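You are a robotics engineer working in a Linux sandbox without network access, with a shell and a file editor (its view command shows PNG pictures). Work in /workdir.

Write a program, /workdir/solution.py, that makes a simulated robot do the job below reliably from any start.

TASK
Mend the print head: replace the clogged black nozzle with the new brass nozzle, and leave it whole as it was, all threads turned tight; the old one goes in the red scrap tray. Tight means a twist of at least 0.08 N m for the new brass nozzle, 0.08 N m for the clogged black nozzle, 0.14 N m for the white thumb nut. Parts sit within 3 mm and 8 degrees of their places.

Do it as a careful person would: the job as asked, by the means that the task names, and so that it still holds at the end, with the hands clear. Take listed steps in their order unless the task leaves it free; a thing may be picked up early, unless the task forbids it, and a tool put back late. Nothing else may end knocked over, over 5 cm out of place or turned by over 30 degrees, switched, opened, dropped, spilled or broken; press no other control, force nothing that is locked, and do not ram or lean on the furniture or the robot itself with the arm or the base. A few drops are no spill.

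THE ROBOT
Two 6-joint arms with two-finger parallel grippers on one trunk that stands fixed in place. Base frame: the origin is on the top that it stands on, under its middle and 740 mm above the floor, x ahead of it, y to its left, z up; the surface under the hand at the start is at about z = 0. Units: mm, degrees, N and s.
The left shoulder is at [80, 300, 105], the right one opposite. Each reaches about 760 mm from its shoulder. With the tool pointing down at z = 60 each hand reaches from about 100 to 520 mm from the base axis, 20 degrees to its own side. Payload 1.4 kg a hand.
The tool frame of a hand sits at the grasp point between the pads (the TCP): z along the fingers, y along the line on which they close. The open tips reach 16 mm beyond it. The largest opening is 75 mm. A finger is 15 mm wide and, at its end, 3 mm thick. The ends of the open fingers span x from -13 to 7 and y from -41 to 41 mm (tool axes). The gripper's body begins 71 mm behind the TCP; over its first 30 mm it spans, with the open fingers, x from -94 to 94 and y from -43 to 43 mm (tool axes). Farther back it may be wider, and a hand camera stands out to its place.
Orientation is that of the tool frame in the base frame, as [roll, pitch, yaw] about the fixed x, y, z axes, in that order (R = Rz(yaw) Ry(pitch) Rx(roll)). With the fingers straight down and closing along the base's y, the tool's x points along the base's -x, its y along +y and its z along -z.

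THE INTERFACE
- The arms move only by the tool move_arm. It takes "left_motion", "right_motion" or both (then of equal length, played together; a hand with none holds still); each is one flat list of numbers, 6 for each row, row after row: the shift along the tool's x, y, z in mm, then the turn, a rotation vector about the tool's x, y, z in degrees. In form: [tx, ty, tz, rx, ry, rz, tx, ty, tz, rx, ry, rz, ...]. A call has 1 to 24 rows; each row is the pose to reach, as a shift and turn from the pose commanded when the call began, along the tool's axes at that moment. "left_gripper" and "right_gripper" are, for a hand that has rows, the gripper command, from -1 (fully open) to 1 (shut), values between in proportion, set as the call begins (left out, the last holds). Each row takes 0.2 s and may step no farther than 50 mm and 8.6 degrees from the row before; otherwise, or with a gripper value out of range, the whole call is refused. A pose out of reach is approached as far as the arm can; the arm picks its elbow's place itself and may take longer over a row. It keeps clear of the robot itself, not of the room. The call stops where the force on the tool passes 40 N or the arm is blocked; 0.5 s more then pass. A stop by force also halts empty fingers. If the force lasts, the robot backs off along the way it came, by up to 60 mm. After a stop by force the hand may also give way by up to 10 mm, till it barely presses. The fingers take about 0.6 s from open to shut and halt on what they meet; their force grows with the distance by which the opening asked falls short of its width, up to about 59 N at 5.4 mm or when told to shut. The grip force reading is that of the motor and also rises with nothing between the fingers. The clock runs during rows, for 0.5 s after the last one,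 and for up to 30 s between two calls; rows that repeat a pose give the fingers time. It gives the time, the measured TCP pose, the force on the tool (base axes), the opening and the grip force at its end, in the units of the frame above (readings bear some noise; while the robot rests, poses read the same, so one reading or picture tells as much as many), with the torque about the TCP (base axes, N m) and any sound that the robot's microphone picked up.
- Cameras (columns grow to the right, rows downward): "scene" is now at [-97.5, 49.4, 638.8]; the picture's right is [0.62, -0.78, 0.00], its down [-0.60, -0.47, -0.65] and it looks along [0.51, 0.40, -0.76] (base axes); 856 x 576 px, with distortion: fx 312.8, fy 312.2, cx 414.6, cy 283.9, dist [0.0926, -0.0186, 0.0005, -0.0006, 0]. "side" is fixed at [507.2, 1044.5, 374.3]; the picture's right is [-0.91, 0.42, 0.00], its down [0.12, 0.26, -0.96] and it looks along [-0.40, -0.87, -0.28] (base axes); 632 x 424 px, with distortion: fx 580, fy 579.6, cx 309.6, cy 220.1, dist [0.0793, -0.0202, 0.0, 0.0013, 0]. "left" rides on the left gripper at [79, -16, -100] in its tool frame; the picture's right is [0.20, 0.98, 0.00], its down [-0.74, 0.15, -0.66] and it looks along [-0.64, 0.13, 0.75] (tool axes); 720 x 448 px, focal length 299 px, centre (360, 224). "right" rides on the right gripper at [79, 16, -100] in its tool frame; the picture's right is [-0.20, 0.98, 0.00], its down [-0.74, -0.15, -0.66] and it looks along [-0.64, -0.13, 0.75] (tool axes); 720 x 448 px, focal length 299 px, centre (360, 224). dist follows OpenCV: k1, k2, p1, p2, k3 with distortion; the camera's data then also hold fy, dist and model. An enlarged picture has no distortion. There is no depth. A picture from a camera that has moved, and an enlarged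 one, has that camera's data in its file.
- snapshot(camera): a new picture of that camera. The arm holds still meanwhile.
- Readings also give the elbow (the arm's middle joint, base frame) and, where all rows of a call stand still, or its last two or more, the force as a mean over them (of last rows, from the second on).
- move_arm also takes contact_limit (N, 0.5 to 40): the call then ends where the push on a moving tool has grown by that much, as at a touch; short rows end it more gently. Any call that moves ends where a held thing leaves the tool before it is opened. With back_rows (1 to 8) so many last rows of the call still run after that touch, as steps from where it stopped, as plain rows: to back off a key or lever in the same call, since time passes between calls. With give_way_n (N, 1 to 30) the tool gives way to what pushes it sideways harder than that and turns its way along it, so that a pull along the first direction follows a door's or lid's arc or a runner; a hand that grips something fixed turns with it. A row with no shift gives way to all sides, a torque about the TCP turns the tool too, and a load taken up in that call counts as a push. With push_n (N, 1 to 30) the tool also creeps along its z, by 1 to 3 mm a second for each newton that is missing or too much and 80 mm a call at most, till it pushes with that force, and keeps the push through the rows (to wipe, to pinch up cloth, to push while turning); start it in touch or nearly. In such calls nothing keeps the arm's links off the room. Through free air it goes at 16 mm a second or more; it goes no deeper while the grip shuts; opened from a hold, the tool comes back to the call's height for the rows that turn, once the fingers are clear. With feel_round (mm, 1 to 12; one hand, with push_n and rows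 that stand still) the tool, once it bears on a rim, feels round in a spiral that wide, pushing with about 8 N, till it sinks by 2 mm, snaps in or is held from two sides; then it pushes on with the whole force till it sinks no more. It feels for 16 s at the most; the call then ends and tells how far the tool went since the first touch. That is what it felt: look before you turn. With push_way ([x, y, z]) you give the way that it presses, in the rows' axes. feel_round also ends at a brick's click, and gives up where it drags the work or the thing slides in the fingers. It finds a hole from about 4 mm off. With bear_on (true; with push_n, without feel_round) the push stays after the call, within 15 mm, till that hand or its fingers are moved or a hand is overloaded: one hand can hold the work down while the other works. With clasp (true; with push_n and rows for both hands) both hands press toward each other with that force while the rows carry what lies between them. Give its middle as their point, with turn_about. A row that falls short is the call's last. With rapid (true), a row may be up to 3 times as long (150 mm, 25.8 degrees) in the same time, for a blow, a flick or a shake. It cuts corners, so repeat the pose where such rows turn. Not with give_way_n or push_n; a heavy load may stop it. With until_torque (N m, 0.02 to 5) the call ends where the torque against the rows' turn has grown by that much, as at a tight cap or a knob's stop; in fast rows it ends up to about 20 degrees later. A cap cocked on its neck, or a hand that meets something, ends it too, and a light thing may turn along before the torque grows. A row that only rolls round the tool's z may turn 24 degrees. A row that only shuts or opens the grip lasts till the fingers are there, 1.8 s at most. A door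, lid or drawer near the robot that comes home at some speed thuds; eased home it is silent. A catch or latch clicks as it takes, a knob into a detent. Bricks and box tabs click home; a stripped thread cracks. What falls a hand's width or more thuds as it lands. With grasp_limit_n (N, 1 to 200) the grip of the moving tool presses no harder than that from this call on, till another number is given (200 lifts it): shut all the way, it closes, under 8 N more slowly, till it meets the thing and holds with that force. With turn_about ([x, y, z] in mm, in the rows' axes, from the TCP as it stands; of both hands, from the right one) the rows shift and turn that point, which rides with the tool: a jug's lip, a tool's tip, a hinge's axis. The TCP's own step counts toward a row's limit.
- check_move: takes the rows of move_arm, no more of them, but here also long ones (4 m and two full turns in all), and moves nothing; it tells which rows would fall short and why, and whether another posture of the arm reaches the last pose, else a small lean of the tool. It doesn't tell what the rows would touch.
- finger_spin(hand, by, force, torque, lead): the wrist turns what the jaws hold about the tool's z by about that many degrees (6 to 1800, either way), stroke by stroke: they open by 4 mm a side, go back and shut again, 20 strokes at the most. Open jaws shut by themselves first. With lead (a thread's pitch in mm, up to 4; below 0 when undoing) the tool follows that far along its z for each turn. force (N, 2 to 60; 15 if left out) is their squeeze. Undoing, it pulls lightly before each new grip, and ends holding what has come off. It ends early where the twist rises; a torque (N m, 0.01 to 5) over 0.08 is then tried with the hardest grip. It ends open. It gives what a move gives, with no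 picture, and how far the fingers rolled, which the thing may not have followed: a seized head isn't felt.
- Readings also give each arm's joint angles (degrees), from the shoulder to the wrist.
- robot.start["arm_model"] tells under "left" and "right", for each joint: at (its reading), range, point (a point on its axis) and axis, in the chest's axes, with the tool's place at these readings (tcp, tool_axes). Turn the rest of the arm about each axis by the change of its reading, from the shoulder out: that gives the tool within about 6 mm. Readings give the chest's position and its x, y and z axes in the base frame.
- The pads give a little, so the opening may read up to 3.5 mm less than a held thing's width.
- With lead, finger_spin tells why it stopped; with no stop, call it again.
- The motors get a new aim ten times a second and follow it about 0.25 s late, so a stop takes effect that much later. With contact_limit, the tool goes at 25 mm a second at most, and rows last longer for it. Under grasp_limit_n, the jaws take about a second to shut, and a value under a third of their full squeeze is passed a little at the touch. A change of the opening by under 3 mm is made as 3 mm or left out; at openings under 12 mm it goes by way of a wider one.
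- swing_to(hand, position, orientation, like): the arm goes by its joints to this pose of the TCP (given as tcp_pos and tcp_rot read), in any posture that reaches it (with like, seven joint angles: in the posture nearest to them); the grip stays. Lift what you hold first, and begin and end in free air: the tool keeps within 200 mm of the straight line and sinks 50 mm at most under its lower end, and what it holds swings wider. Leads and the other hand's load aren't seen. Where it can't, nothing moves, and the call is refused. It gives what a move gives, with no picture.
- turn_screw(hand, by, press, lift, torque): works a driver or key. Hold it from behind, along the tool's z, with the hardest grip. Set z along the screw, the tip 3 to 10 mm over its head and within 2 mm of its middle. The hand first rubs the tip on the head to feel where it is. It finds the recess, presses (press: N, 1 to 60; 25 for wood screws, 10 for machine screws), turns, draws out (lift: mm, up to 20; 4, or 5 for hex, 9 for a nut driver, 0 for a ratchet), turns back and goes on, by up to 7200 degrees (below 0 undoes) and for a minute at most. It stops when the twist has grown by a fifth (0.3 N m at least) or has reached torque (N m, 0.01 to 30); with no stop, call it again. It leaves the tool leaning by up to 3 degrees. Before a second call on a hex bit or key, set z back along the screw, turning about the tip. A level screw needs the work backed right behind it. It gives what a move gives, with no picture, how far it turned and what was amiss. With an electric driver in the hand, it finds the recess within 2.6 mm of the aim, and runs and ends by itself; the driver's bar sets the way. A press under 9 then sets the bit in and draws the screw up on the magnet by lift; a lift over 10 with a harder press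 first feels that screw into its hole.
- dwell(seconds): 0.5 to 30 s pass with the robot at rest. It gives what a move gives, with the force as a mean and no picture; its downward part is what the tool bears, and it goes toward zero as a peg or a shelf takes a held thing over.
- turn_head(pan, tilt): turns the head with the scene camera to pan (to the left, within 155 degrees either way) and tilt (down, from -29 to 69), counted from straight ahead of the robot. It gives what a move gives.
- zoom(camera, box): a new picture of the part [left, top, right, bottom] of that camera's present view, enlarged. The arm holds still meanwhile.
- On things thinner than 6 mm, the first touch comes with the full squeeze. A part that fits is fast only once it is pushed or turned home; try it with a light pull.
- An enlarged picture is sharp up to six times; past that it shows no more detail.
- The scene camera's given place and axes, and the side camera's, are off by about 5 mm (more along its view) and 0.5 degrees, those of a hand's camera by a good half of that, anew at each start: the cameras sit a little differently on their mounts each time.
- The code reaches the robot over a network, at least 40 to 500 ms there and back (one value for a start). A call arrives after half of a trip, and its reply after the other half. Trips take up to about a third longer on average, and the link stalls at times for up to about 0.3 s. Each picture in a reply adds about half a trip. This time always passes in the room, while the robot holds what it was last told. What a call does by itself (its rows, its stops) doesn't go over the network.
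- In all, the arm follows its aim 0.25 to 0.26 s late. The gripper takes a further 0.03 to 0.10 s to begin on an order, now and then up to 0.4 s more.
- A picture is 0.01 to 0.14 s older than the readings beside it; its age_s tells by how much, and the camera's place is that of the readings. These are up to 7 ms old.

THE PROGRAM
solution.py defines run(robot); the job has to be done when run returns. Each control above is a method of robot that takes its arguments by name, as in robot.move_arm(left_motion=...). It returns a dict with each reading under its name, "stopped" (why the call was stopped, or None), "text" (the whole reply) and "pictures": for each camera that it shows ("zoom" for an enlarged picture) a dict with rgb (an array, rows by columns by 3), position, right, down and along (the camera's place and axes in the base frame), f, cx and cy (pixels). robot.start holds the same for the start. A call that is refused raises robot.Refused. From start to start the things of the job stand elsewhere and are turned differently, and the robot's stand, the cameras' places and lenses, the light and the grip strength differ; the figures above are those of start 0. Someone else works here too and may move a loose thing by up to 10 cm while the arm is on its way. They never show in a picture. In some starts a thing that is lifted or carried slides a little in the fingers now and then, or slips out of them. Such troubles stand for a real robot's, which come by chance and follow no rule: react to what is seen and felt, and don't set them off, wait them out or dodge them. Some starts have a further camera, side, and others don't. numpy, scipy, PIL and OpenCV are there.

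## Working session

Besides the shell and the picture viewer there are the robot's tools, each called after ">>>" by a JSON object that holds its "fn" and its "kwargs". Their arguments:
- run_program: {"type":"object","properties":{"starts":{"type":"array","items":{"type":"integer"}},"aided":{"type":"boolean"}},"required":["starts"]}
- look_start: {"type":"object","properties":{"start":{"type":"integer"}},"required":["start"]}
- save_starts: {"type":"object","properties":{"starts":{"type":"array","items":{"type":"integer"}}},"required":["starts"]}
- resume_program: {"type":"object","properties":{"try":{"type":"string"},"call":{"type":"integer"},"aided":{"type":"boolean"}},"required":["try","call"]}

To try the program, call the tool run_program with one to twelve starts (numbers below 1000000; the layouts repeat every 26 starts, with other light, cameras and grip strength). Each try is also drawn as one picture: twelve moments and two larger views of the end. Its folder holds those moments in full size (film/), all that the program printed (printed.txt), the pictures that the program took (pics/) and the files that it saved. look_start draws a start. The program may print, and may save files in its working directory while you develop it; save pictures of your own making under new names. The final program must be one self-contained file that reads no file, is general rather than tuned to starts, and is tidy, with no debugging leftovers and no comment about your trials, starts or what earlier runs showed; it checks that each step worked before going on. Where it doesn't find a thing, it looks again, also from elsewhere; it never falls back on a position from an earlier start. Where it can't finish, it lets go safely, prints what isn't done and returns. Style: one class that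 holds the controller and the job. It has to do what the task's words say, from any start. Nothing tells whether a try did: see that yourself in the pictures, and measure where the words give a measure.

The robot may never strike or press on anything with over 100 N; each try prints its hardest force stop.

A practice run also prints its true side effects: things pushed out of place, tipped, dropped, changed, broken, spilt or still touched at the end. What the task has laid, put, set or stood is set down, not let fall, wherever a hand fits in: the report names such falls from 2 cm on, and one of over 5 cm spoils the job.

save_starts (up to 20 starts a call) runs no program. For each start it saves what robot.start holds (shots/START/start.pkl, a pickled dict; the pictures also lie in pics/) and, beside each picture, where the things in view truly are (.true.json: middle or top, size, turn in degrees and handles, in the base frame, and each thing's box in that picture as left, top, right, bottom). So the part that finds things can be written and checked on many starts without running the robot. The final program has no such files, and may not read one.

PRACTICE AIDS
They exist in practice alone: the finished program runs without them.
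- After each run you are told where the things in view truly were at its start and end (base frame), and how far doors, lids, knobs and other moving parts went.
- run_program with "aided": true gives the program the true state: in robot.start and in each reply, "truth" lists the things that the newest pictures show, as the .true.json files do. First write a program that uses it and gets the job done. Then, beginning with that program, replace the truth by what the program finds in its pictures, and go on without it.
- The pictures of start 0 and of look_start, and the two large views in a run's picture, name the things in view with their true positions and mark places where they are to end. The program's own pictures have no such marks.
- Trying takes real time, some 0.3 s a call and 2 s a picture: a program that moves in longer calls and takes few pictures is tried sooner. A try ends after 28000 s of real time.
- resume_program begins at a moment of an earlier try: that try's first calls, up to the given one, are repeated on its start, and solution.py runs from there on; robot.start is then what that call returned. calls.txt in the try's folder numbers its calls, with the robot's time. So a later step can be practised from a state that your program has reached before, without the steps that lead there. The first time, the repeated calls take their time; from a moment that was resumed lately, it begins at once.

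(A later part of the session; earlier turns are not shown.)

```bash
cd /workdir && cat src/f_find.py && sed -n 1,40p src/a_geometry.py
```

```text
    # ------------------------------------------------------------ finding things

    def overviews(self):
        """Pictures of the table from the cameras as they stand, and then with the robot's head turned."""
        for camera in sorted(self.start["pictures"], key=lambda camera: camera != "scene"):
            yield camera, self.snapshot(camera)
        for tilt, pan in product((60, 40), (0, 45, -45, 90, -90)):
            self.call("turn_head", pan=pan, tilt=tilt)
            yield "scene", self.snapshot("scene")

    def patches(self, name, view, eye, height):
        """Rays on which a picture shows a patch like the thing at that height within reach, the likeliest first."""
        rated = []
        for ray, size, match in blobs(view, THINGS[name].colour):
            ray = eye[:3, :3] @ ray
            distance = (eye[2, 3] - height) / max(-ray[2], 1e-3)
            if np.linalg.norm(eye[:2, 3] + distance * ray[:2] - [100, 0]) < 800:
                rated.append((abs(np.log(size * distance ** 2 / THINGS[name].area)) - 2 * min(match, 1), ray))
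        return [ray for cost, ray in sorted(rated, key=lambda rating: rating[0]) if cost < 1]

    def find_head(self):
        """Finds the print head by its orange fan duct."""
        for camera, view in self.overviews():
            eye = camera_pose(view)
            for ray in self.patches("fan duct", view, eye, 95)[:5]:
                point = eye[:3, 3] + ray * (95 - eye[2, 3]) / ray[2]
                picture = self.zoom(camera, view, carry(inverse(eye), [point, point * [1, 1, 0]]), 75)
                fit = recognise(picture, self.head_solids(), [[
                    (inverse(camera_pose(picture)) @ upright(point * [1, 1, 0], yaw) @ pose((-17, 0, 0)),
                     spread((10, 10, 6), (1, 1, 8))) for yaw in np.arange(0, 360, 15) * DEG]])
                self.note_fit(picture, fit)
                if fit.score > 0.55:
                    head = camera_pose(picture) @ fit.pose
                    return flattened(shifted(head, ray * head[2, 3] / -ray[2]))
        raise Mishap("the print head is not found")

    def see_leaflet(self, views):
        """Finds the leaflet in these pictures, or else in further ones."""
        balls = np.vstack([self.idle, robot_balls(self.arm, self.q, 75, self.mount()[:3, 3])])
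        for _, view in self.overviews():
            views = views + [view]
            leaflet, evidence = find_leaflet(views, self.head(), balls)
            if evidence > 60:
                self.loose["leaflet"] = leaflet
                return

    def look_at(self, point, height, side=None):
        """Takes the hand to where its camera has the point in view, from the given side if it can."""
        side = heading(self.tool()[:3, 0]) if side is None else side
        choices = []
        for yaw, lean in product(np.arange(0, 360, 15) * DEG, np.array([0, 12, 24, -15]) * DEG):
            T = pointing_down(point, yaw) @ pose(axes=turn([0, -lean, 0]))
            back = unit(T[:3, :3] @ self.mount()[:3, 3]) + 0.2 * UP
            choices.append((3 * angle_between(level(yaw), level(side)) + 4 * abs(lean),
                            shifted(T, back * (height - point[2]) / back[2])))
        gap = self.room()
        choice = self.best(choices, lambda q: gap(q) - 15)
        if choice:
            self.go(choice[1])
        return bool(choice)

    def calibrate(self):
        """Learns the errors of the arm and its camera from the fingers and from three views of the print head."""
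        self.set_grip(75)
        self.see_fingers()
        views = 0
        for side in np.array([0, 70, -70, 35, -35, 105, -105, 0]) * DEG:
            middle = carry(self.head(), (15, 0, 70))
            with suppress(*self.troubles):
                if self.look_at(middle, 155, heading(self.arm.points[0] - middle) + side):
                    self.see_head()
                    views += 1
            if views == 3:
                return
        raise Mishap("the hand camera does not show the print head")

    def landing(self, eye, ray, height, but):
        """The point on a ray that lies this high over the table or over a top that stands on it."""
        low = pose(eye - height * UP)
        depth, normal, _ = first_hits([(solids, inverse(low) @ T) for solids, T in self.things(but)], ray[None])
        return eye + ray * (depth[0] if normal[0, 2] > 0.9 else low[2, 3] / -ray[2])

    def hints(self, name, view, eye):
        """Rays on which a picture may show a loose thing near the print head; none meets a known one's high side."""
        rays = np.reshape(self.patches(name, view, eye, 12), (-1, 3))
        known = self.things() + [(fingers(self.read("grip_width")), self.tool())]
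        depth, normal, _ = first_hits([(solids, shifted(T, -eye[:3, 3])) for solids, T in known], rays)
        on_table = carry(inverse(self.head()), eye[:3, 3] - rays * eye[2, 3] / rays[:, 2:])
        near = (np.abs(on_table[:, :2] - [0, 40]) < (480, 290)).all(1)
        return list(rays[near & ((eye[2, 3] + depth * rays[:, 2] < 30) | (normal[:, 2] > 0.9))])

    def guesses(self, name, lie, ray, wobble):
        """Poses in which a thing may lie on a ray of the hand camera, leaning by about wobble degrees."""
        eye, thing, guesses = self.eye(), THINGS[name], []
        size, lean = np.sqrt(thing.area) / 6, 4 + wobble / 2
        for yaw in range(0, 360, 7 if wobble else 360 if thing.round and lie[0] % 180 == 0 else 20):
            axes = turn(self.random.normal(size=3) * wobble * DEG) @ turn(UP * yaw * DEG) @ resting(name, *lie)[:3, :3]
            rest = lying(name, axes)
            height = max(carry(rest, CORNERS[name])[:, 2].max() / 2, 12)
            T = shifted(rest, self.landing(eye[:3, 3], ray, height, name) - height * UP)
            guesses.append((inverse(eye) @ T, self.doubt(name, T, (size, size, 2), (lean, lean, 12))))
        return guesses

    def spot(self, name, last, wobble=0):
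        """Searches the hand camera's view for a loose thing, however it lies; tells whether it is found."""
        eye = self.eye()
        rays = self.hints(name, self.snapshot(self.hand), eye)[:4]
        if last is not None and angle_between(last - eye[:3, 3], eye[:3, 2]) < 35 * DEG:
            rays.insert(1, unit(last * [1, 1, 0] + 12 * UP - eye[:3, 3]))
        for ray in rays:
            picture = self.picture(self.landing(eye[:3, 3], ray, 12, name), 22 + 0.8 * np.sqrt(THINGS[name].area))
            kinds = [self.guesses(name, lie, ray, wobble) for lie in THINGS[name].lies]
            fit = recognise(picture, SHAPES[name], kinds, self.in_view(name), THINGS[name].round)
            self.note_fit(picture, fit)
            T = self.settled(name, eye @ fit.pose)
            if fit.score > (0.38 if self.in_tray(T) else 0.54):
                self.loose[name] = T
                return True
        return False

    def settled(self, name, T):
        """A pose seen by the hand camera, slid along the line of sight until the thing rests on something."""
        eye = self.eye()[:3, 3]
        for up in (resting(name, *lie)[2, :3] for lie in THINGS[name].lies):
            if angle_between(up, T[2, :3]) < 6 * DEG:
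                T = T @ pose(axes=turn(np.cross(up, T[2, :3])))
        height = self.landing(T[:3, 3], -UP, 0, name)[2] + lying(name, T[:3, :3])[2, 3]
        return pose(eye + (T[:3, 3] - eye) * (height - eye[2]) / (T[2, 3] - eye[2]), T[:3, :3])

    def in_tray(self, T):
        return "tray" in self.loose and (np.abs(inverse(self.loose["tray"]) @ T)[:3, 3] < (52, 37, 28)).all()

    def is_bare(self, point, radius):
        """Whether the hand camera sees plain table round the point."""
        across = np.arange(-radius, radius + 1, 2.0)
        grid = np.dstack(np.meshgrid(across, across, 0))
        picture = self.picture(point + grid[::len(across) - 1, ::len(across) - 1].reshape(-1, 3), 5)
        X = carry(inverse(self.eye()), point + grid)
        free = np.isinf(first_hits(self.in_view(), unit(X).reshape(-1, 3))[0]).reshape(X.shape[:2])
        free = (cv2.erode(free.astype(np.uint8), np.ones((7, 7))) > 0) & (np.linalg.norm(grid, axis=2) < radius)
        change = np.linalg.norm(np.gradient(sample(tones(picture, 2), pixels(picture, X)), axis=(0, 1)), axis=(0, 3))
        self.note_bare(picture, change[free])
        return (change[free] > 0.12).sum() < 12

    def note_bare(self, picture, change):
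        pass

    def places_to_look(self, name, last):
        """Where a thing was last, where the robot's head sees its colour, and then the table all over."""
        if last is not None:
            yield last, None
        view = self.snapshot("scene")
        for ray in self.hints(name, view, camera_pose(view))[:2]:
            yield self.landing(np.array(view["position"]), ray, 10, name), None
        for side in () if last is None else (90, -90, 0):
            yield last, heading(self.arm.points[0] - last) + side * DEG
        sweep = [(0, -70), (180, -60), (180, 90), (0, 90), (-200, 90), (-200, -60), (-330, 20), (330, 20)]
        for side, (x, y) in product((None, 90, -90), sweep):
            point = carry(self.head(), (x, y, 10))
            yield point, side and heading(self.arm.points[0] - point) + side * DEG

    def locate(self, name):
        """Finds a loose thing, looking from elsewhere if the hand camera does not show it from here."""
        before = self.loose.pop(name, None)
        last = None if before is None else before[:3, 3]
        if self.spot(name, last):
            return
        for point, side in self.places_to_look(name, last):
            with suppress(*self.troubles):
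                if self.look_at(point, 140, side):
                    if self.spot(name, last) or point is last and self.spot(name, last, 15):
                        return
        if before is not None:
            self.loose[name] = before
        raise Mishap(f"the {name} is not found")

    def survey(self):
        """Finds all that the job needs, and what the hand has to keep clear of."""
        self.choose_hand(self.find_head())
        self.see_leaflet([self.start["pictures"][hand] for hand in ("left", "right")])
        self.calibrate()
        self.locate("new nozzle")
        with suppress(Mishap):
            self.locate("stand")
        self.locate("tray")
"""Mends the print head with one arm.

The thumb nut, the fan duct and the heater sock come off and are laid aside, the clogged nozzle goes in the
scrap tray, the brass one is screwed in, and the rest goes back on in reverse order. Things are found by fitting
their shapes to pictures; each picture of the hand camera also corrects what the arm's motors read.
"""
from contextlib import suppress
from itertools import groupby, product
from types import SimpleNamespace as Bag

import cv2
import numpy as np
from scipy.spatial import ConvexHull
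from scipy.spatial.transform import Rotation

DEG = np.pi / 180
UP = np.array([0.0, 0.0, 1.0])


# ---------------------------------------------------------------- poses (4 x 4, mm)

def unit(v):
    return v / np.maximum(np.linalg.norm(v, axis=-1, keepdims=True), 1e-12)


def turn(vector):
    return Rotation.from_rotvec(vector).as_matrix()


def pose(position=(0, 0, 0), axes=np.eye(3)):
    T = np.eye(4)
    T[:3, :3], T[:3, 3] = axes, position
    return T


def upright(position, yaw=0.0):
    return pose(position, turn(UP * yaw))


def inverse(T):
```

>>> {"fn": "run_program", "kwargs": {"starts": [4004,4006,4008,4013,4016,4018,4021,4023,4024,4026,4028,4043]}}

```text
start 4004: the program ran to its end; ended at 1065 s after 534 calls; force stops 0; side effects: none; picture: runs/052_start4004/film.png
truly, at the start (base frame, mm): fan duct middle [146.0, 175.0, 90.0], turned -135.0 degrees; new brass nozzle middle [185.0, 87.0, 9.0], turned 135.0 degrees; heater sock middle [158.0, 187.0, 80.0], turned -135.0 degrees; white thumb nut middle [128.0, 158.0, 105.0], turned -135.0 degrees; clogged black nozzle middle [158.0, 187.0, 86.0], turned -135.0 degrees; red scrap tray inside top [322.0, 431.0, 4.0], turned -124.0 degrees; red scrap tray middle [322.0, 431.0, 14.0], turned -124.0 degrees; print head leaflet middle [356.0, 17.0, 133.0], turned -126.0 degrees
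truly, at the end (base frame, mm): fan duct middle [145.0, 176.0, 90.0], turned -133.0 degrees; new brass nozzle middle [158.0, 187.0, 86.0], turned 64.0 degrees; heater sock middle [158.0, 187.0, 80.0], turned 158.0 degrees; white thumb nut middle [128.0, 158.0, 105.0], turned 91.0 degrees; clogged black nozzle middle [315.0, 435.0, 13.0], turned -126.0 degrees; red scrap tray inside top [323.0, 430.0, 4.0], turned -124.0 degrees; red scrap tray middle [323.0, 430.0, 14.0], turned -124.0 degrees; print head leaflet middle [356.0, 17.0, 133.0], turned -126.0 degrees; nozzle stand middle [-7.0, 114.0, 9.0], turned -159.0 degrees
The print head is mended and the old nozzle lies in the tray.

start 4006: the program ran to its end; ended at 953 s after 535 calls; force stops 1, the hardest at 40 N; side effects: none; picture: runs/052_start4006/film.png
truly, at the start (base frame, mm): fan duct middle [320.0, -349.0, 90.0], turned -45.0 degrees; new brass nozzle middle [246.0, -391.0, 9.0], turned 38.0 degrees; heater sock middle [308.0, -337.0, 80.0], turned -45.0 degrees; white thumb nut middle [337.0, -367.0, 105.0], turned -45.0 degrees; clogged black nozzle middle [308.0, -337.0, 86.0], turned -45.0 degrees; red scrap tray inside top [122.0, -96.0, 4.0], turned -71.0 degrees; mug middle [180.0, 363.0, 48.0], turned 155.0 degrees; print head leaflet middle [484.0, -114.0, 133.0], turned -38.0 degrees; nozzle stand middle [481.0, -443.0, 9.0], turned -14.0 degrees; red scrap tray middle [122.0, -96.0, 14.0], turned -71.0 degrees
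truly, at the end (base frame, mm): fan duct middle [320.0, -350.0, 90.0], turned -45.0 degrees; new brass nozzle middle [308.0, -337.0, 86.0], turned 107.0 degrees; heater sock middle [308.0, -337.0, 80.0], turned -174.0 degrees; white thumb nut middle [337.0, -367.0, 105.0], turned -84.0 degrees; clogged black nozzle middle [127.0, -96.0, 13.0], turned 48.0 degrees; red scrap tray inside top [119.0, -93.0, 4.0], turned -71.0 degrees; mug middle [180.0, 363.0, 48.0], turned 155.0 degrees; red scrap tray middle [119.0, -93.0, 14.0], turned -71.0 degrees; print head leaflet middle [484.0, -114.0, 133.0], turned -38.0 degrees; nozzle stand middle [481.0, -443.0, 9.0], turned -14.0 degrees
Try 1 with the thumb nut: the thumb nut is no longer as it was.
The print head is mended and the old nozzle lies in the tray.

start 4008: the program ran to its end; ended at 866 s after 519 calls; force stops 0; side effects: none; picture: runs/052_start4008/film.png
truly, at the start (base frame, mm): fan duct middle [129.0, 77.0, 90.0], turned -90.0 degrees; new brass nozzle middle [90.0, -44.0, 9.0], turned 47.0 degrees; heater sock middle [129.0, 94.0, 80.0], turned -90.0 degrees; white thumb nut middle [129.0, 52.0, 105.0], turned -90.0 degrees; clogged black nozzle middle [129.0, 94.0, 86.0], turned -90.0 degrees; red scrap tray inside top [222.0, 408.0, 4.0], turned -58.0 degrees; red scrap tray middle [222.0, 408.0, 14.0], turned -58.0 degrees; brass brush middle [544.0, -470.0, 9.0], turned -78.0 degrees; print head leaflet middle [429.0, 39.0, 133.0], turned -83.0 degrees; nozzle stand middle [178.0, -138.0, 9.0], turned -91.0 degrees
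truly, at the end (base frame, mm): fan duct middle [129.0, 77.0, 90.0], turned -90.0 degrees; new brass nozzle middle [129.0, 94.0, 86.0], turned 73.0 degrees; heater sock middle [129.0, 94.0, 80.0], turned -87.0 degrees; white thumb nut middle [129.0, 52.0, 105.0], turned 149.0 degrees; clogged black nozzle middle [219.0, 398.0, 14.0], turned -33.0 degrees; red scrap tray inside top [222.0, 411.0, 4.0], turned -58.0 degrees; nozzle stand middle [178.0, -138.0, 9.0], turned -91.0 degrees; brass brush middle [544.0, -470.0, 9.0], turned -78.0 degrees; print head leaflet middle [429.0, 39.0, 133.0], turned -83.0 degrees; red scrap tray middle [222.0, 411.0, 14.0], turned -58.0 degrees
The print head is mended and the old nozzle lies in the tray.

start 4013: the program ran to its end; ended at 956 s after 546 calls; force stops 0; side effects: none; picture: runs/052_start4013/film.png
truly, at the start (base frame, mm): fan duct middle [146.0, 175.0, 90.0], turned -135.0 degrees; new brass nozzle middle [82.0, 67.0, 9.0], turned -118.0 degrees; heater sock middle [158.0, 187.0, 80.0], turned -135.0 degrees; white thumb nut middle [128.0, 158.0, 105.0], turned -135.0 degrees; clogged black nozzle middle [158.0, 187.0, 86.0], turned -135.0 degrees; red scrap tray inside top [313.0, 300.0, 4.0], turned -147.0 degrees; red scrap tray middle [313.0, 300.0, 14.0], turned -147.0 degrees; print head leaflet middle [351.0, 41.0, 133.0], turned -139.0 degrees; nozzle stand middle [30.0, 96.0, 9.0], turned -130.0 degrees
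truly, at the end (base frame, mm): fan duct middle [145.0, 176.0, 90.0], turned -133.0 degrees; new brass nozzle middle [158.0, 187.0, 86.0], turned 76.0 degrees; heater sock middle [158.0, 187.0, 80.0], turned 173.0 degrees; white thumb nut middle [128.0, 158.0, 105.0], turned 50.0 degrees; clogged black nozzle middle [316.0, 303.0, 13.0], turned -149.0 degrees; red scrap tray inside top [314.0, 298.0, 4.0], turned -147.0 degrees; red scrap tray middle [314.0, 298.0, 14.0], turned -147.0 degrees; print head leaflet middle [351.0, 41.0, 133.0], turned -139.0 degrees; nozzle stand middle [30.0, 96.0, 9.0], turned -130.0 degrees
The print head is mended and the old nozzle lies in the tray.

start 4016: the program ran to its end; ended at 1045 s after 601 calls; force stops 0; side effects: none; picture: runs/052_start4016/film.png
truly, at the start (base frame, mm): fan duct middle [287.0, 317.0, 90.0], turned -135.0 degrees; new brass nozzle middle [301.0, 251.0, 10.0], turned -21.0 degrees; heater sock middle [299.0, 329.0, 80.0], turned -135.0 degrees; white thumb nut middle [269.0, 299.0, 105.0], turned -135.0 degrees; red scrap tray inside top [397.0, 547.0, 4.0], turned -136.0 degrees; print head leaflet middle [467.0, 117.0, 133.0], turned -128.0 degrees; brass brush middle [194.0, -363.0, 9.0], turned -123.0 degrees; nozzle stand middle [221.0, 151.0, 9.0], turned -102.0 degrees; red scrap tray middle [397.0, 547.0, 14.0], turned -136.0 degrees
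truly, at the end (base frame, mm): fan duct middle [287.0, 316.0, 90.0], turned -136.0 degrees; new brass nozzle middle [299.0, 329.0, 86.0], turned 135.0 degrees; heater sock middle [299.0, 329.0, 80.0], turned 46.0 degrees; white thumb nut middle [269.0, 299.0, 105.0], turned 161.0 degrees; red scrap tray inside top [400.0, 548.0, 4.0], turned -136.0 degrees; nozzle stand middle [221.0, 151.0, 9.0], turned -102.0 degrees; brass brush middle [194.0, -363.0, 9.0], turned -123.0 degrees; print head leaflet middle [467.0, 117.0, 133.0], turned -128.0 degrees
Try 1 with the new nozzle: the fingers do not get round the new nozzle.
Try 1 with the heater sock: the heater sock does not go on.
The print head is mended and the old nozzle lies in the tray.

start 4018: the program ran to its end; ended at 837 s after 507 calls; force stops 0; side effects: none; picture: runs/052_start4018/film.png
truly, at the start (base frame, mm): fan duct middle [287.0, 317.0, 90.0], turned -135.0 degrees; new brass nozzle middle [344.0, 443.0, 9.0], turned 170.0 degrees; heater sock middle [299.0, 329.0, 80.0], turned -135.0 degrees; white thumb nut middle [269.0, 299.0, 105.0], turned -135.0 degrees; clogged black nozzle middle [299.0, 329.0, 86.0], turned -135.0 degrees; red scrap tray inside top [468.0, 479.0, 4.0], turned -165.0 degrees; print head leaflet middle [478.0, 166.0, 133.0], turned -130.0 degrees; brass brush middle [194.0, -363.0, 9.0], turned -123.0 degrees; red scrap tray middle [468.0, 479.0, 14.0], turned -165.0 degrees; nozzle stand middle [150.0, 230.0, 9.0], turned -132.0 degrees
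truly, at the end (base frame, mm): fan duct middle [287.0, 316.0, 90.0], turned -135.0 degrees; new brass nozzle middle [299.0, 329.0, 86.0], turned 135.0 degrees; heater sock middle [299.0, 329.0, 80.0], turned 141.0 degrees; white thumb nut middle [269.0, 299.0, 105.0], turned -106.0 degrees; clogged black nozzle middle [473.0, 474.0, 13.0], turned 165.0 degrees; red scrap tray inside top [469.0, 481.0, 4.0], turned -165.0 degrees; nozzle stand middle [150.0, 230.0, 9.0], turned -132.0 degrees; brass brush middle [194.0, -363.0, 9.0], turned -123.0 degrees; print head leaflet middle [478.0, 166.0, 133.0], turned -130.0 degrees; red scrap tray middle [469.0, 481.0, 14.0], turned -165.0 degrees
The print head is mended and the old nozzle lies in the tray.

start 4021: the program ran to its end; ended at 893 s after 537 calls; force stops 0; side effects: none; picture: runs/052_start4021/film.png
truly, at the start (base frame, mm): fan duct middle [320.0, -349.0, 90.0], turned -45.0 degrees; new brass nozzle middle [303.0, -462.0, 9.0], turned -85.0 degrees; heater sock middle [308.0, -337.0, 80.0], turned -45.0 degrees; white thumb nut middle [337.0, -367.0, 105.0], turned -45.0 degrees; clogged black nozzle middle [308.0, -337.0, 86.0], turned -45.0 degrees; red scrap tray inside top [121.0, -103.0, 4.0], turned -7.0 degrees; mug middle [180.0, 363.0, 48.0], turned 155.0 degrees; print head leaflet middle [556.0, -169.0, 133.0], turned -28.0 degrees; nozzle stand middle [458.0, -487.0, 9.0], turned -50.0 degrees; red scrap tray middle [121.0, -103.0, 14.0], turned -7.0 degrees
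truly, at the end (base frame, mm): fan duct middle [319.0, -350.0, 90.0], turned -44.0 degrees; new brass nozzle middle [308.0, -337.0, 86.0], turned 123.0 degrees; heater sock middle [308.0, -337.0, 80.0], turned -54.0 degrees; white thumb nut middle [337.0, -367.0, 105.0], turned 25.0 degrees; clogged black nozzle middle [128.0, -98.0, 13.0], turned 38.0 degrees; red scrap tray inside top [118.0, -97.0, 4.0], turned -7.0 degrees; mug middle [180.0, 363.0, 48.0], turned 155.0 degrees; red scrap tray middle [118.0, -97.0, 14.0], turned -7.0 degrees; print head leaflet middle [556.0, -169.0, 133.0], turned -28.0 degrees; nozzle stand middle [458.0, -487.0, 9.0], turned -50.0 degrees
Try 1 with the fan duct: something lies where the fan duct is to be set down.
The print head is mended and the old nozzle lies in the tray.

start 4023: the program ran to its end; ended at 1001 s after 569 calls; force stops 0; side effects: none; picture: runs/052_start4023/film.png
truly, at the start (base frame, mm): fan duct middle [178.0, -208.0, 90.0], turned -45.0 degrees; new brass nozzle middle [252.0, -421.0, 9.0], turned -33.0 degrees; heater sock middle [166.0, -196.0, 80.0], turned -45.0 degrees; white thumb nut middle [196.0, -226.0, 105.0], turned -45.0 degrees; clogged black nozzle middle [166.0, -196.0, 86.0], turned -45.0 degrees; red scrap tray inside top [102.0, 115.0, 4.0], turned -83.0 degrees; nozzle stand middle [303.0, -349.0, 9.0], turned -62.0 degrees; print head leaflet middle [364.0, -135.0, 133.0], turned -46.0 degrees; red scrap tray middle [102.0, 115.0, 14.0], turned -83.0 degrees; mug middle [38.0, 505.0, 48.0], turned 155.0 degrees
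truly, at the end (base frame, mm): fan duct middle [178.0, -208.0, 90.0], turned -45.0 degrees; new brass nozzle middle [166.0, -196.0, 86.0], turned 164.0 degrees; heater sock middle [166.0, -196.0, 80.0], turned -46.0 degrees; white thumb nut middle [196.0, -226.0, 105.0], turned -126.0 degrees; clogged black nozzle middle [104.0, 113.0, 13.0], turned 5.0 degrees; red scrap tray inside top [102.0, 119.0, 4.0], turned -83.0 degrees; nozzle stand middle [303.0, -349.0, 9.0], turned -62.0 degrees; red scrap tray middle [102.0, 119.0, 14.0], turned -83.0 degrees; print head leaflet middle [364.0, -135.0, 133.0], turned -46.0 degrees; mug middle [38.0, 505.0, 48.0], turned 155.0 degrees
The print head is mended and the old nozzle lies in the tray.

start 4024: the program ran to its end; ended at 1033 s after 586 calls; force stops 0; side effects: none; picture: runs/052_start4024/film.png
truly, at the start (base frame, mm): fan duct middle [284.0, -314.0, 90.0], turned -45.0 degrees; new brass nozzle middle [310.0, -257.0, 9.0], turned 138.0 degrees; heater sock middle [272.0, -302.0, 80.0], turned -45.0 degrees; white thumb nut middle [302.0, -332.0, 105.0], turned -45.0 degrees; clogged black nozzle middle [272.0, -302.0, 86.0], turned -45.0 degrees; red scrap tray inside top [167.0, -146.0, 4.0], turned -18.0 degrees; nozzle stand middle [394.0, -364.0, 9.0], turned -47.0 degrees; mug middle [144.0, 399.0, 48.0], turned 155.0 degrees; red scrap tray middle [167.0, -146.0, 14.0], turned -18.0 degrees; print head leaflet middle [513.0, -157.0, 133.0], turned -51.0 degrees
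truly, at the end (base frame, mm): fan duct middle [284.0, -314.0, 90.0], turned -45.0 degrees; new brass nozzle middle [272.0, -302.0, 86.0], turned -165.0 degrees; heater sock middle [272.0, -302.0, 80.0], turned -48.0 degrees; white thumb nut middle [302.0, -332.0, 105.0], turned 176.0 degrees; clogged black nozzle middle [164.0, -148.0, 13.0], turned -94.0 degrees; red scrap tray inside top [170.0, -145.0, 4.0], turned -18.0 degrees; nozzle stand middle [394.0, -364.0, 9.0], turned -47.0 degrees; mug middle [144.0, 399.0, 48.0], turned 155.0 degrees; red scrap tray middle [170.0, -145.0, 14.0], turned -18.0 degrees; print head leaflet middle [513.0, -157.0, 133.0], turned -51.0 degrees
The print head is mended and the old nozzle lies in the tray.

start 4026: the program ran to its end; ended at 1065 s after 521 calls; force stops 0; side effects: none; picture: runs/052_start4026/film.png
truly, at the start (base frame, mm): fan duct middle [320.0, -349.0, 90.0], turned -45.0 degrees; new brass nozzle middle [479.0, -508.0, 9.0], turned -155.0 degrees; heater sock middle [308.0, -337.0, 80.0], turned -45.0 degrees; white thumb nut middle [337.0, -367.0, 105.0], turned -45.0 degrees; clogged black nozzle middle [308.0, -337.0, 86.0], turned -45.0 degrees; red scrap tray inside top [216.0, -82.0, 4.0], turned -46.0 degrees; print head leaflet middle [545.0, -205.0, 133.0], turned -61.0 degrees; mug middle [180.0, 363.0, 48.0], turned 155.0 degrees; nozzle stand middle [320.0, -469.0, 9.0], turned -49.0 degrees; red scrap tray middle [216.0, -82.0, 14.0], turned -46.0 degrees
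truly, at the end (base frame, mm): fan duct middle [320.0, -349.0, 90.0], turned -45.0 degrees; new brass nozzle middle [308.0, -337.0, 86.0], turned -136.0 degrees; heater sock middle [308.0, -337.0, 80.0], turned -164.0 degrees; white thumb nut middle [337.0, -367.0, 105.0], turned -146.0 degrees; clogged black nozzle middle [216.0, -79.0, 13.0], turned -92.0 degrees; red scrap tray inside top [218.0, -82.0, 4.0], turned -46.0 degrees; mug middle [180.0, 363.0, 48.0], turned 155.0 degrees; red scrap tray middle [218.0, -82.0, 14.0], turned -46.0 degrees; print head leaflet middle [545.0, -205.0, 133.0], turned -61.0 degrees; nozzle stand middle [320.0, -469.0, 9.0], turned -49.0 degrees
The print head is mended and the old nozzle lies in the tray.

start 4028: the program ran to its end; ended at 950 s after 564 calls; force stops 0; side effects: none; picture: runs/052_start4028/film.png
truly, at the start (base frame, mm): fan duct middle [420.0, 249.0, 90.0], turned 45.0 degrees; new brass nozzle middle [452.0, 409.0, 9.0], turned -117.0 degrees; heater sock middle [408.0, 237.0, 80.0], turned 45.0 degrees; white thumb nut middle [438.0, 267.0, 105.0], turned 44.0 degrees; clogged black nozzle middle [408.0, 237.0, 86.0], turned 45.0 degrees; red scrap tray inside top [191.0, 38.0, 4.0], turned 28.0 degrees; nozzle stand middle [543.0, 358.0, 9.0], turned 9.0 degrees; print head leaflet middle [333.0, 492.0, 133.0], turned 46.0 degrees; red scrap tray middle [191.0, 38.0, 14.0], turned 28.0 degrees
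truly, at the end (base frame, mm): fan duct middle [420.0, 249.0, 90.0], turned 45.0 degrees; new brass nozzle middle [408.0, 237.0, 86.0], turned -144.0 degrees; heater sock middle [408.0, 237.0, 80.0], turned 13.0 degrees; white thumb nut middle [438.0, 267.0, 105.0], turned -14.0 degrees; clogged black nozzle middle [193.0, 36.0, 13.0], turned 148.0 degrees; red scrap tray inside top [190.0, 34.0, 4.0], turned 28.0 degrees; red scrap tray middle [190.0, 34.0, 14.0], turned 28.0 degrees; print head leaflet middle [333.0, 492.0, 133.0], turned 46.0 degrees; nozzle stand middle [543.0, 358.0, 9.0], turned 9.0 degrees
The print head is mended and the old nozzle lies in the tray.

start 4043: the program ran to its end; ended at 1152 s after 551 calls; force stops 0; side effects: none; picture: runs/052_start4043/film.png
truly, at the start (base frame, mm): fan duct middle [146.0, 175.0, 90.0], turned -135.0 degrees; new brass nozzle middle [9.0, 181.0, 9.0], turned -107.0 degrees; heater sock middle [158.0, 187.0, 80.0], turned -135.0 degrees; white thumb nut middle [128.0, 158.0, 105.0], turned -135.0 degrees; clogged black nozzle middle [158.0, 187.0, 86.0], turned -135.0 degrees; red scrap tray inside top [337.0, 445.0, 4.0], turned -103.0 degrees; red scrap tray middle [337.0, 445.0, 14.0], turned -103.0 degrees; print head leaflet middle [365.0, 56.0, 133.0], turned -150.0 degrees; nozzle stand middle [66.0, 77.0, 9.0], turned -130.0 degrees
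truly, at the end (base frame, mm): fan duct middle [145.0, 176.0, 90.0], turned -133.0 degrees; new brass nozzle middle [158.0, 187.0, 86.0], turned 62.0 degrees; heater sock middle [158.0, 187.0, 80.0], turned -166.0 degrees; white thumb nut middle [128.0, 158.0, 104.0], turned 95.0 degrees; clogged black nozzle middle [340.0, 446.0, 13.0], turned -117.0 degrees; red scrap tray inside top [340.0, 444.0, 4.0], turned -103.0 degrees; print head leaflet middle [365.0, 56.0, 133.0], turned -150.0 degrees; red scrap tray middle [340.0, 444.0, 14.0], turned -103.0 degrees; nozzle stand middle [66.0, 77.0, 9.0], turned -130.0 degrees
Try 1 with the heater sock: the heater sock is no longer as it was.
The print head is mended and the old nozzle lies in the tray.
```

```bash
cd /workdir && cat dev/tw; ls runs/052_start4016 runs/052_start4016/film; head -c 1500 runs/052_start4016/calls.txt; ls runs/052_start4016/pics | tail -5
```

```text
#!/usr/bin/env python3
"twists in tighten: tw RUN"
import sys,glob,re
for d in sorted(glob.glob('/workdir/runs/%s*'%sys.argv[1]),key=lambda d:int(d.split('start')[-1])):
    L=open(d+'/log.txt').read().split('\n');o=[];on=False
    for l in L:
        if l.startswith('>> tighten'): on=True;o.append('| '+l.split()[-1][:3])
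        elif l.startswith('>> ') and 'stroke' not in l: on=False
        m=re.search(r"rapid.* j6 (-?\d+) .* Tz (\S+) w (\S+) (\S+)",l)
        if on and m and int(m.group(1))<0: o.append('%d'%round(100*float(m.group(2))));f=m.group(4)
        if on and m and int(m.group(1))<0 and float(f)>34: o[-1]+='@'+f[:2]
    print(d.split('start')[-1],*o)
runs/052_start4016:
calls.txt
film
film.png
pics
printed.txt
solution.py

runs/052_start4016/film:
00_0s.png
01_28s.png
02_70s.png
03_103s.png
04_165s.png
05_233s.png
06_367s.png
07_522s.png
08_646s.png
09_753s.png
10_935s.png
11_1045s.png
1 0.1 s snapshot
2 0.4 s zoom
3 2.4 s snapshot
4 4.3 s move_arm
5 4.4 s zoom
6 7.9 s move_arm
7 8.0 s zoom
8 12.7 s move_arm
9 12.8 s zoom
10 18.9 s move_arm
11 19.7 s move_arm
12 19.8 s zoom
13 20.4 s snapshot
14 20.6 s snapshot
15 22.8 s move_arm
16 22.9 s snapshot
17 23.1 s zoom
18 28.0 s zoom
19 29.7 s zoom
20 33.2 s move_arm
21 33.3 s snapshot
22 33.5 s zoom
23 39.0 s zoom
24 45.0 s move_arm
25 45.1 s snapshot
26 45.4 s zoom
27 49.6 s snapshot
28 49.8 s zoom
29 51.8 s snapshot
30 52.1 s snapshot
31 57.0 s move_arm
32 57.2 s snapshot
33 57.4 s zoom
34 60.3 s move_arm
35 64.3 s move_arm
36 64.5 s zoom
37 67.0 s move_arm
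38 67.2 s zoom
39 70.3 s move_arm
40 70.5 s zoom
41 71.8 s move_arm
42 72.7 s move_arm
43 72.8 s zoom
44 74.2 s move_arm
45 75.7 s move_arm
46 79.9 s move_arm
47 80.9 s move_arm
48 84.4 s move_arm
49 84.5 s zoom
50 85.9 s move_arm
51 87.3 s move_arm
52 91.6 s move_arm
53 92.7 s move_arm
54 96.1 s move_arm
55 96.2 s zoom
56 97.7 s move_arm
57 98.9 s move_arm
58 103.2 s move_arm
59 104.2 s move_arm
60 107.7 s move_arm
61 107.8 s zoom
62 109.2 s move_arm
63 110.5 s move_arm
64 114.7 s move_arm
65 116.0 s move_arm
66 117.0 s move_arm
67 118.0 s move_arm
68 121.5 s move_arm
69 121.6 s zoom
70 123.1 s move_arm
71 124.4 s move_arm
72 128.7 s move_arm
73 129.9 s move_arm
74 130.9 s move_arm
75 132.0 s move_arm
76 135.4 s move_arm
77 135.5 s zoom
78 136.9 s move_arm
79 138.2 s move_arm
80 142.5 s move_arm
81 143.7 s move_arm
82 144.7 s move_arm
83 145.8 s move_arm
8642_zoom.png
649_zoom.json
649_zoom.png
655_zoom.json
655_zoom.png
```

View /workdir/runs/052_start4016/film.png

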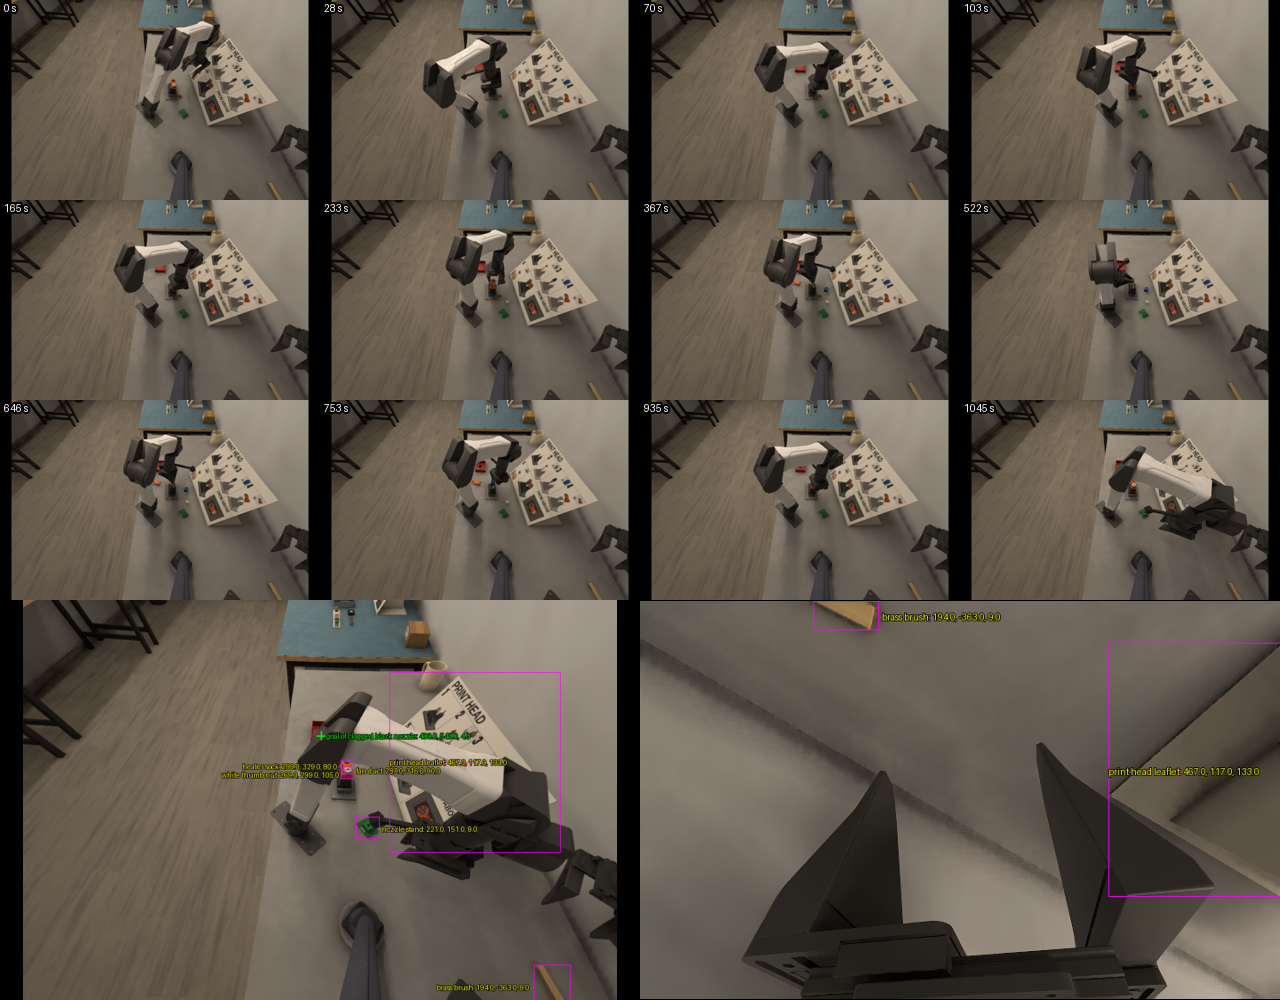

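```bash
cd /workdir && cat dev/pm.py; python3 - <<'E'
import glob,cv2,numpy as np,os
d='runs/052_start4016/'
out=[]
for f in sorted(glob.glob(d+'pics/*_zoom.png')):
    im=cv2.imread(f).astype(float)
    red=((im[...,2]>1.9*im[...,1])&(im[...,2]>1.9*im[...,0])&(im[...,2]>50)&(im[...,1]<1.35*im[...,0])).mean()
    if red>0.15: out.append((os.path.basename(f),round(red,2)))
print(out)
ims=[cv2.resize(cv2.imread(d+'pics/'+n),(480,299)) for n,_ in out[-2:]]
fm=cv2.imread(d+'film/09_753s.png'); print(fm.shape)
h,w=fm.shape[:2]
ims.append(cv2.resize(fm[int(.25*h):int(.55*h),int(.4*w):int(.7*w)],(480,299),interpolation=cv2.INTER_CUBIC))
cv2.imwrite('v/a.png',np.hstack(ims))
E
```

```text
"montage of the program's own pictures by call number: pm.py RUN_startS cols width call..."
import sys,glob,cv2,numpy as np
run,cols,w=sys.argv[1],int(sys.argv[2]),int(sys.argv[3])
calls=[l.split() for l in open('/workdir/runs/%s/calls.txt'%run) if l[0].isdigit()]
pc=[int(c[0]) for c in calls if c[3] in('zoom','snapshot')]
files=sorted(glob.glob('/workdir/runs/%s/pics/*.png'%run),key=lambda f:int(f.split('/')[-1].split('_')[0]))
files=[f for f in files if not f.split('/')[-1].startswith('000_')]
print(len(pc),len(files),[f.split('/')[-1] for f in files[:4]])
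ims=[]
for c in map(int,sys.argv[4:]):
    k=int(np.argmin(np.abs(np.array(pc)-c)));im=cv2.imread(files[k]);im=cv2.resize(im,(w,int(w*.625)),interpolation=cv2.INTER_AREA)
    cv2.putText(im,'%d %s'%(pc[k],files[k].split('/')[-1]),(4,16),0,.5,(0,255,255),1);ims.append(im)
while len(ims)%cols: ims.append(ims[0]*0)
cv2.imwrite('/workdir/v/a.png',np.vstack([np.hstack(ims[i:i+cols]) for i in range(0,len(ims),cols)]))
[('263_zoom.png', np.float64(0.15)), ('274_zoom.png', np.float64(0.37))]
(400, 640, 3)
```

View /workdir/v/a.png

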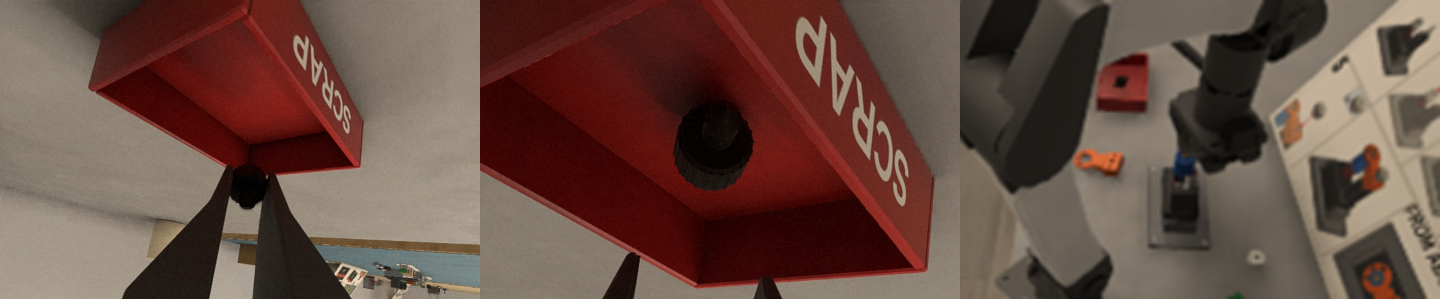

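```bash
cd /workdir && grep -v "s move_arm$\|s zoom$\|s snapshot$" runs/052_start4006/calls.txt | head -20; grep -c dwell runs/052_start*/calls.txt; cat dev/plain.py; cat dev/lib.py | head -80; cat runs/052_start4006/printed.txt
```

```text
runs/052_start4004/calls.txt:0
runs/052_start4006/calls.txt:0
runs/052_start4008/calls.txt:0
runs/052_start4013/calls.txt:1
runs/052_start4016/calls.txt:0
runs/052_start4018/calls.txt:0
runs/052_start4021/calls.txt:0
runs/052_start4023/calls.txt:0
runs/052_start4024/calls.txt:0
runs/052_start4026/calls.txt:0
runs/052_start4028/calls.txt:1
runs/052_start4043/calls.txt:1
import sys;sys.path.insert(0,'/workdir/dev')
from lib import *
import traceback
def run(robot):
    s=Dev(robot)
    try: s.mend();s.checkpoint('done')
    except Exception: s.p(traceback.format_exc());print(traceback.format_exc()[-300:])
"dev access to the source parts + logging"
import glob,pickle,sys,os,time
import linecache
_src=''.join(open(_f).read() for _f in sorted(glob.glob('/workdir/src/*.py')))
linecache.cache['ALL']=(len(_src),None,_src.splitlines(True),'ALL')
exec(compile(_src,'ALL','exec'))
np.set_printoptions(precision=2,suppress=True,linewidth=200)
T00=time.time()
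K=np.array([1,1,1,1/DEG,1/DEG,1/DEG])
def draw(p,fits):
    im=p['rgb'].copy()
    for f in fits:
        for u,g in zip(pixels(p,carry(f.pose,f.edges.points)),f.found):
            im[int(np.clip(u[1],0,im.shape[0]-1)),int(np.clip(u[0],0,im.shape[1]-1))]=(0,255,0) if g>.4 else (255,0,255)
    return im
class Dev(PrintHeadMender):
    def __init__(s,robot):
        s.n=0;s.ncall=0;s.truth={};s.log=open('log.txt','w',buffering=1)
        super().__init__(robot)
        for t in robot.start.get('truth',[]): s.truth[t['name']]=t
    def p(s,*a): print(*a,file=s.log)
    def call(s,control,**a):
        r=super().call(control,**a);s.ncall+=1
        for t in r.get('truth',[]):
            o=s.truth.get(t['name']);s.truth[t['name']]=t
            if o and 'centre' in t and t['name']!=TN.get(s.held):
                d=np.array(t['centre'])-o['centre']
                if np.abs(d).max()>(1.5 if t['name'] in('print head leaflet','red scrap tray','nozzle stand','mug','brass brush') else 8): s.p('  MOVED #%d'%s.ncall,t['name'],d.round(1))
        if 'left_tcp_pos' in r and s.hand:
            T=inverse(s.head())@s.tool()
            ex=[l for l in r['text'].split('\n') if not l.startswith(('stops so far','clock','left_','right_','chest','head pan','left joints','right joints'))]
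            m=a.get(s.hand+'_motion')
            s.p('#%d %.0fs/%.0f'%(s.ncall,r['clock'],time.time()-T00),control,'%dr'%(len(m)//6) if m else '',{k.replace(s.hand+'_',''):(round(v,2) if isinstance(v,float) else v) for k,v in a.items() if 'motion' not in k and k!='hand'} or '',
              '-> p',T[:3,3].round(1),'z',(T[:2,2]/DEG).round(1),'j6 %.0f'%(s.q[5]/DEG),'F',s.read('force'),'Tz',s.read('torque')[2],'w',s.read('grip_width'),s.read('grasp_force'),*ex)
        return r
    def save(s,p,fits=(),tag=''):
        q={k:v for k,v in p.items() if isinstance(k,str)}
        if s.hand: q.update(eye=s.eye(),tool=s.tool(),head=s.head(),mount=s.mount(),width=float(s.read('grip_width')),hand=s.hand,in_hand=s.in_hand,held=s.held,fitted=dict(s.fitted),q=s.q)
        q.update(tag=tag,fits=list(fits),truth=dict(s.truth));pickle.dump(q,open('p%03d.pkl'%s.n,'wb'));s.n+=1
    def measure(s,picture,solids,predict,own_cov,others,least=.35):
        g=predict(s.state);f=super().measure(picture,solids,predict,own_cov,others,least);tag=sys._getframe(1).f_code.co_name
        s.p('  pic',s.n,tag,'score %.2f n %d'%(f.score,len(f.found)),'surprise',(offset(g,f.pose)*K).round(1));s.save(picture,[f],tag);return f
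    def shot(s,points,margin=10,tag=''):
        p=s.picture(np.atleast_2d(points),margin);s.p('  pic',s.n,tag);s.save(p,tag=tag);return p
    def side(s,at,half=45,tag='side',cam='side'):
        p=s.start['pictures'][cam];Hh,W=p['rgb'].shape[:2];u=pixels(p,carry(inverse(camera_pose(p)),[at]))[0]
        k=min(half*p['f']/np.linalg.norm(np.array(at)-p['position']),Hh/2-1);kw=k*W/Hh;u=np.clip(u,[kw,k],[W-kw,Hh-k])
        p=s.call('zoom',camera=cam,box=[int(u[0]-kw),int(u[1]-k),int(u[0]+kw),int(u[1]+k)])['pictures']['zoom'];s.p('  pic',s.n,tag);s.save(p,tag=tag)
    def tr(s,name):
        t=s.truth.get(name);s.p('  TRUTH',name,t and (t['centre'],t['yaw'],t['tilt'],t['foot_top_z']))
    def checkpoint(s,tag):
        d={k:v for k,v in vars(s).items() if k not in('robot','log')};pickle.dump(d,open('ck_%s.pkl'%tag,'wb'));s.p('CHECKPOINT',tag,'call',s.ncall)
    def restore(s,run,tag):
        d=pickle.load(open(glob.glob('/workdir/runs/%s/ck_%s.pkl'%(run,tag))[0],'rb'));vars(s).update(d);s.n=0
        if isinstance(s.fitted,list):
            N={'nut':'thumb nut','duct':'fan duct','sock':'heater sock'};s.fitted={N.get(k,k):0.0 for k in s.fitted}
            h,st,cv,q,aim,rd=s.head_guess,s.state,s.cov,s.q,s.aim,s.reading;s.choose_hand(h);s.state,s.cov,s.q,s.aim=st,cv,q,aim
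    def note_fit(s,picture,f):
        tag=sys._getframe(1).f_code.co_name
        if not s.hand: s.p('  pic',s.n,tag,'score %.2f n %d'%(f.score,len(f.found)));return s.save(picture,[f],tag)
        s.p('  pic',s.n,tag,'score %.2f n %d'%(f.score,len(f.found)),*(('moved',(offset(s.gripped,s.mount()@f.pose)*K).round(1),'rel',(offset(s.seat(s.held),s.eye()@f.pose)*K)[:5].round(1)) if tag=='see_held' else ('at',carry(inverse(s.head()),(s.eye()@f.pose)[:3,3]).round(1))));s.save(picture,[f],tag)
    def note_bare(s,picture,c):
        s.p('  pic',s.n,'bare n',len(c),'top',np.sort(c)[::-1][[0,min(11,len(c)-1)]].round(3) if len(c) else '');s.save(picture,tag='bare')
    def true_pose(s,name):
        t=s.truth[TN[name]];c=np.array(t['centre']);y=t['yaw']*DEG
        if name in('tray','stand','leaflet'): return upright(c*[1,1,0],y)
        if name=='fan duct': return upright(c*[1,1,0]+25*level(y),y)@PARTS[name].rest
        R=turn(UP*(y+NY))@turn([0,t['tilt']*DEG,0])
        if t['tilt']<10: return upright(c*[1,1,0],0)@PARTS[name].rest
        return pose(c-.5*R[:,2],R)
    def compare(s,n):
        import truth as TR
        T=TR.truth(n%26);H=TR.head_true(n%26);out=['head',(offset(H,s.head())*K)[[0,1,5]].round(1)]
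        for k,P in s.loose.items():
            t=T.get(TN[k])
            if t is None: out+=[k,'?'];continue
            a=carry(inverse(s.head()),P[:3,3])-carry(inverse(H),t['centre']);ax=P[:3,2] if 'nozzle' in k else P[:3,0];per=360 if 'nozzle' in k else 180
            out+=[k,a[:2+('nozzle' in k)].round().astype(int),'y%d'%(((heading(ax)-heading(s.head()[:3,0])+heading(H[:3,0]))/DEG-t['yaw']+per/2)%per-per/2)]+(['t%d'%(np.arccos(P[2,2])/DEG-t['tilt'])] if 'nozzle' in k else [])
        s.p('COMPARE',*out);return out
    def cheat(s,n):
Try 1 with the thumb nut: the thumb nut is no longer as it was.
The print head is mended and the old nozzle lies in the tray.
```

```bash
cd /workdir && cp dev/plain.py solution.py
```

```text
(no output)
```

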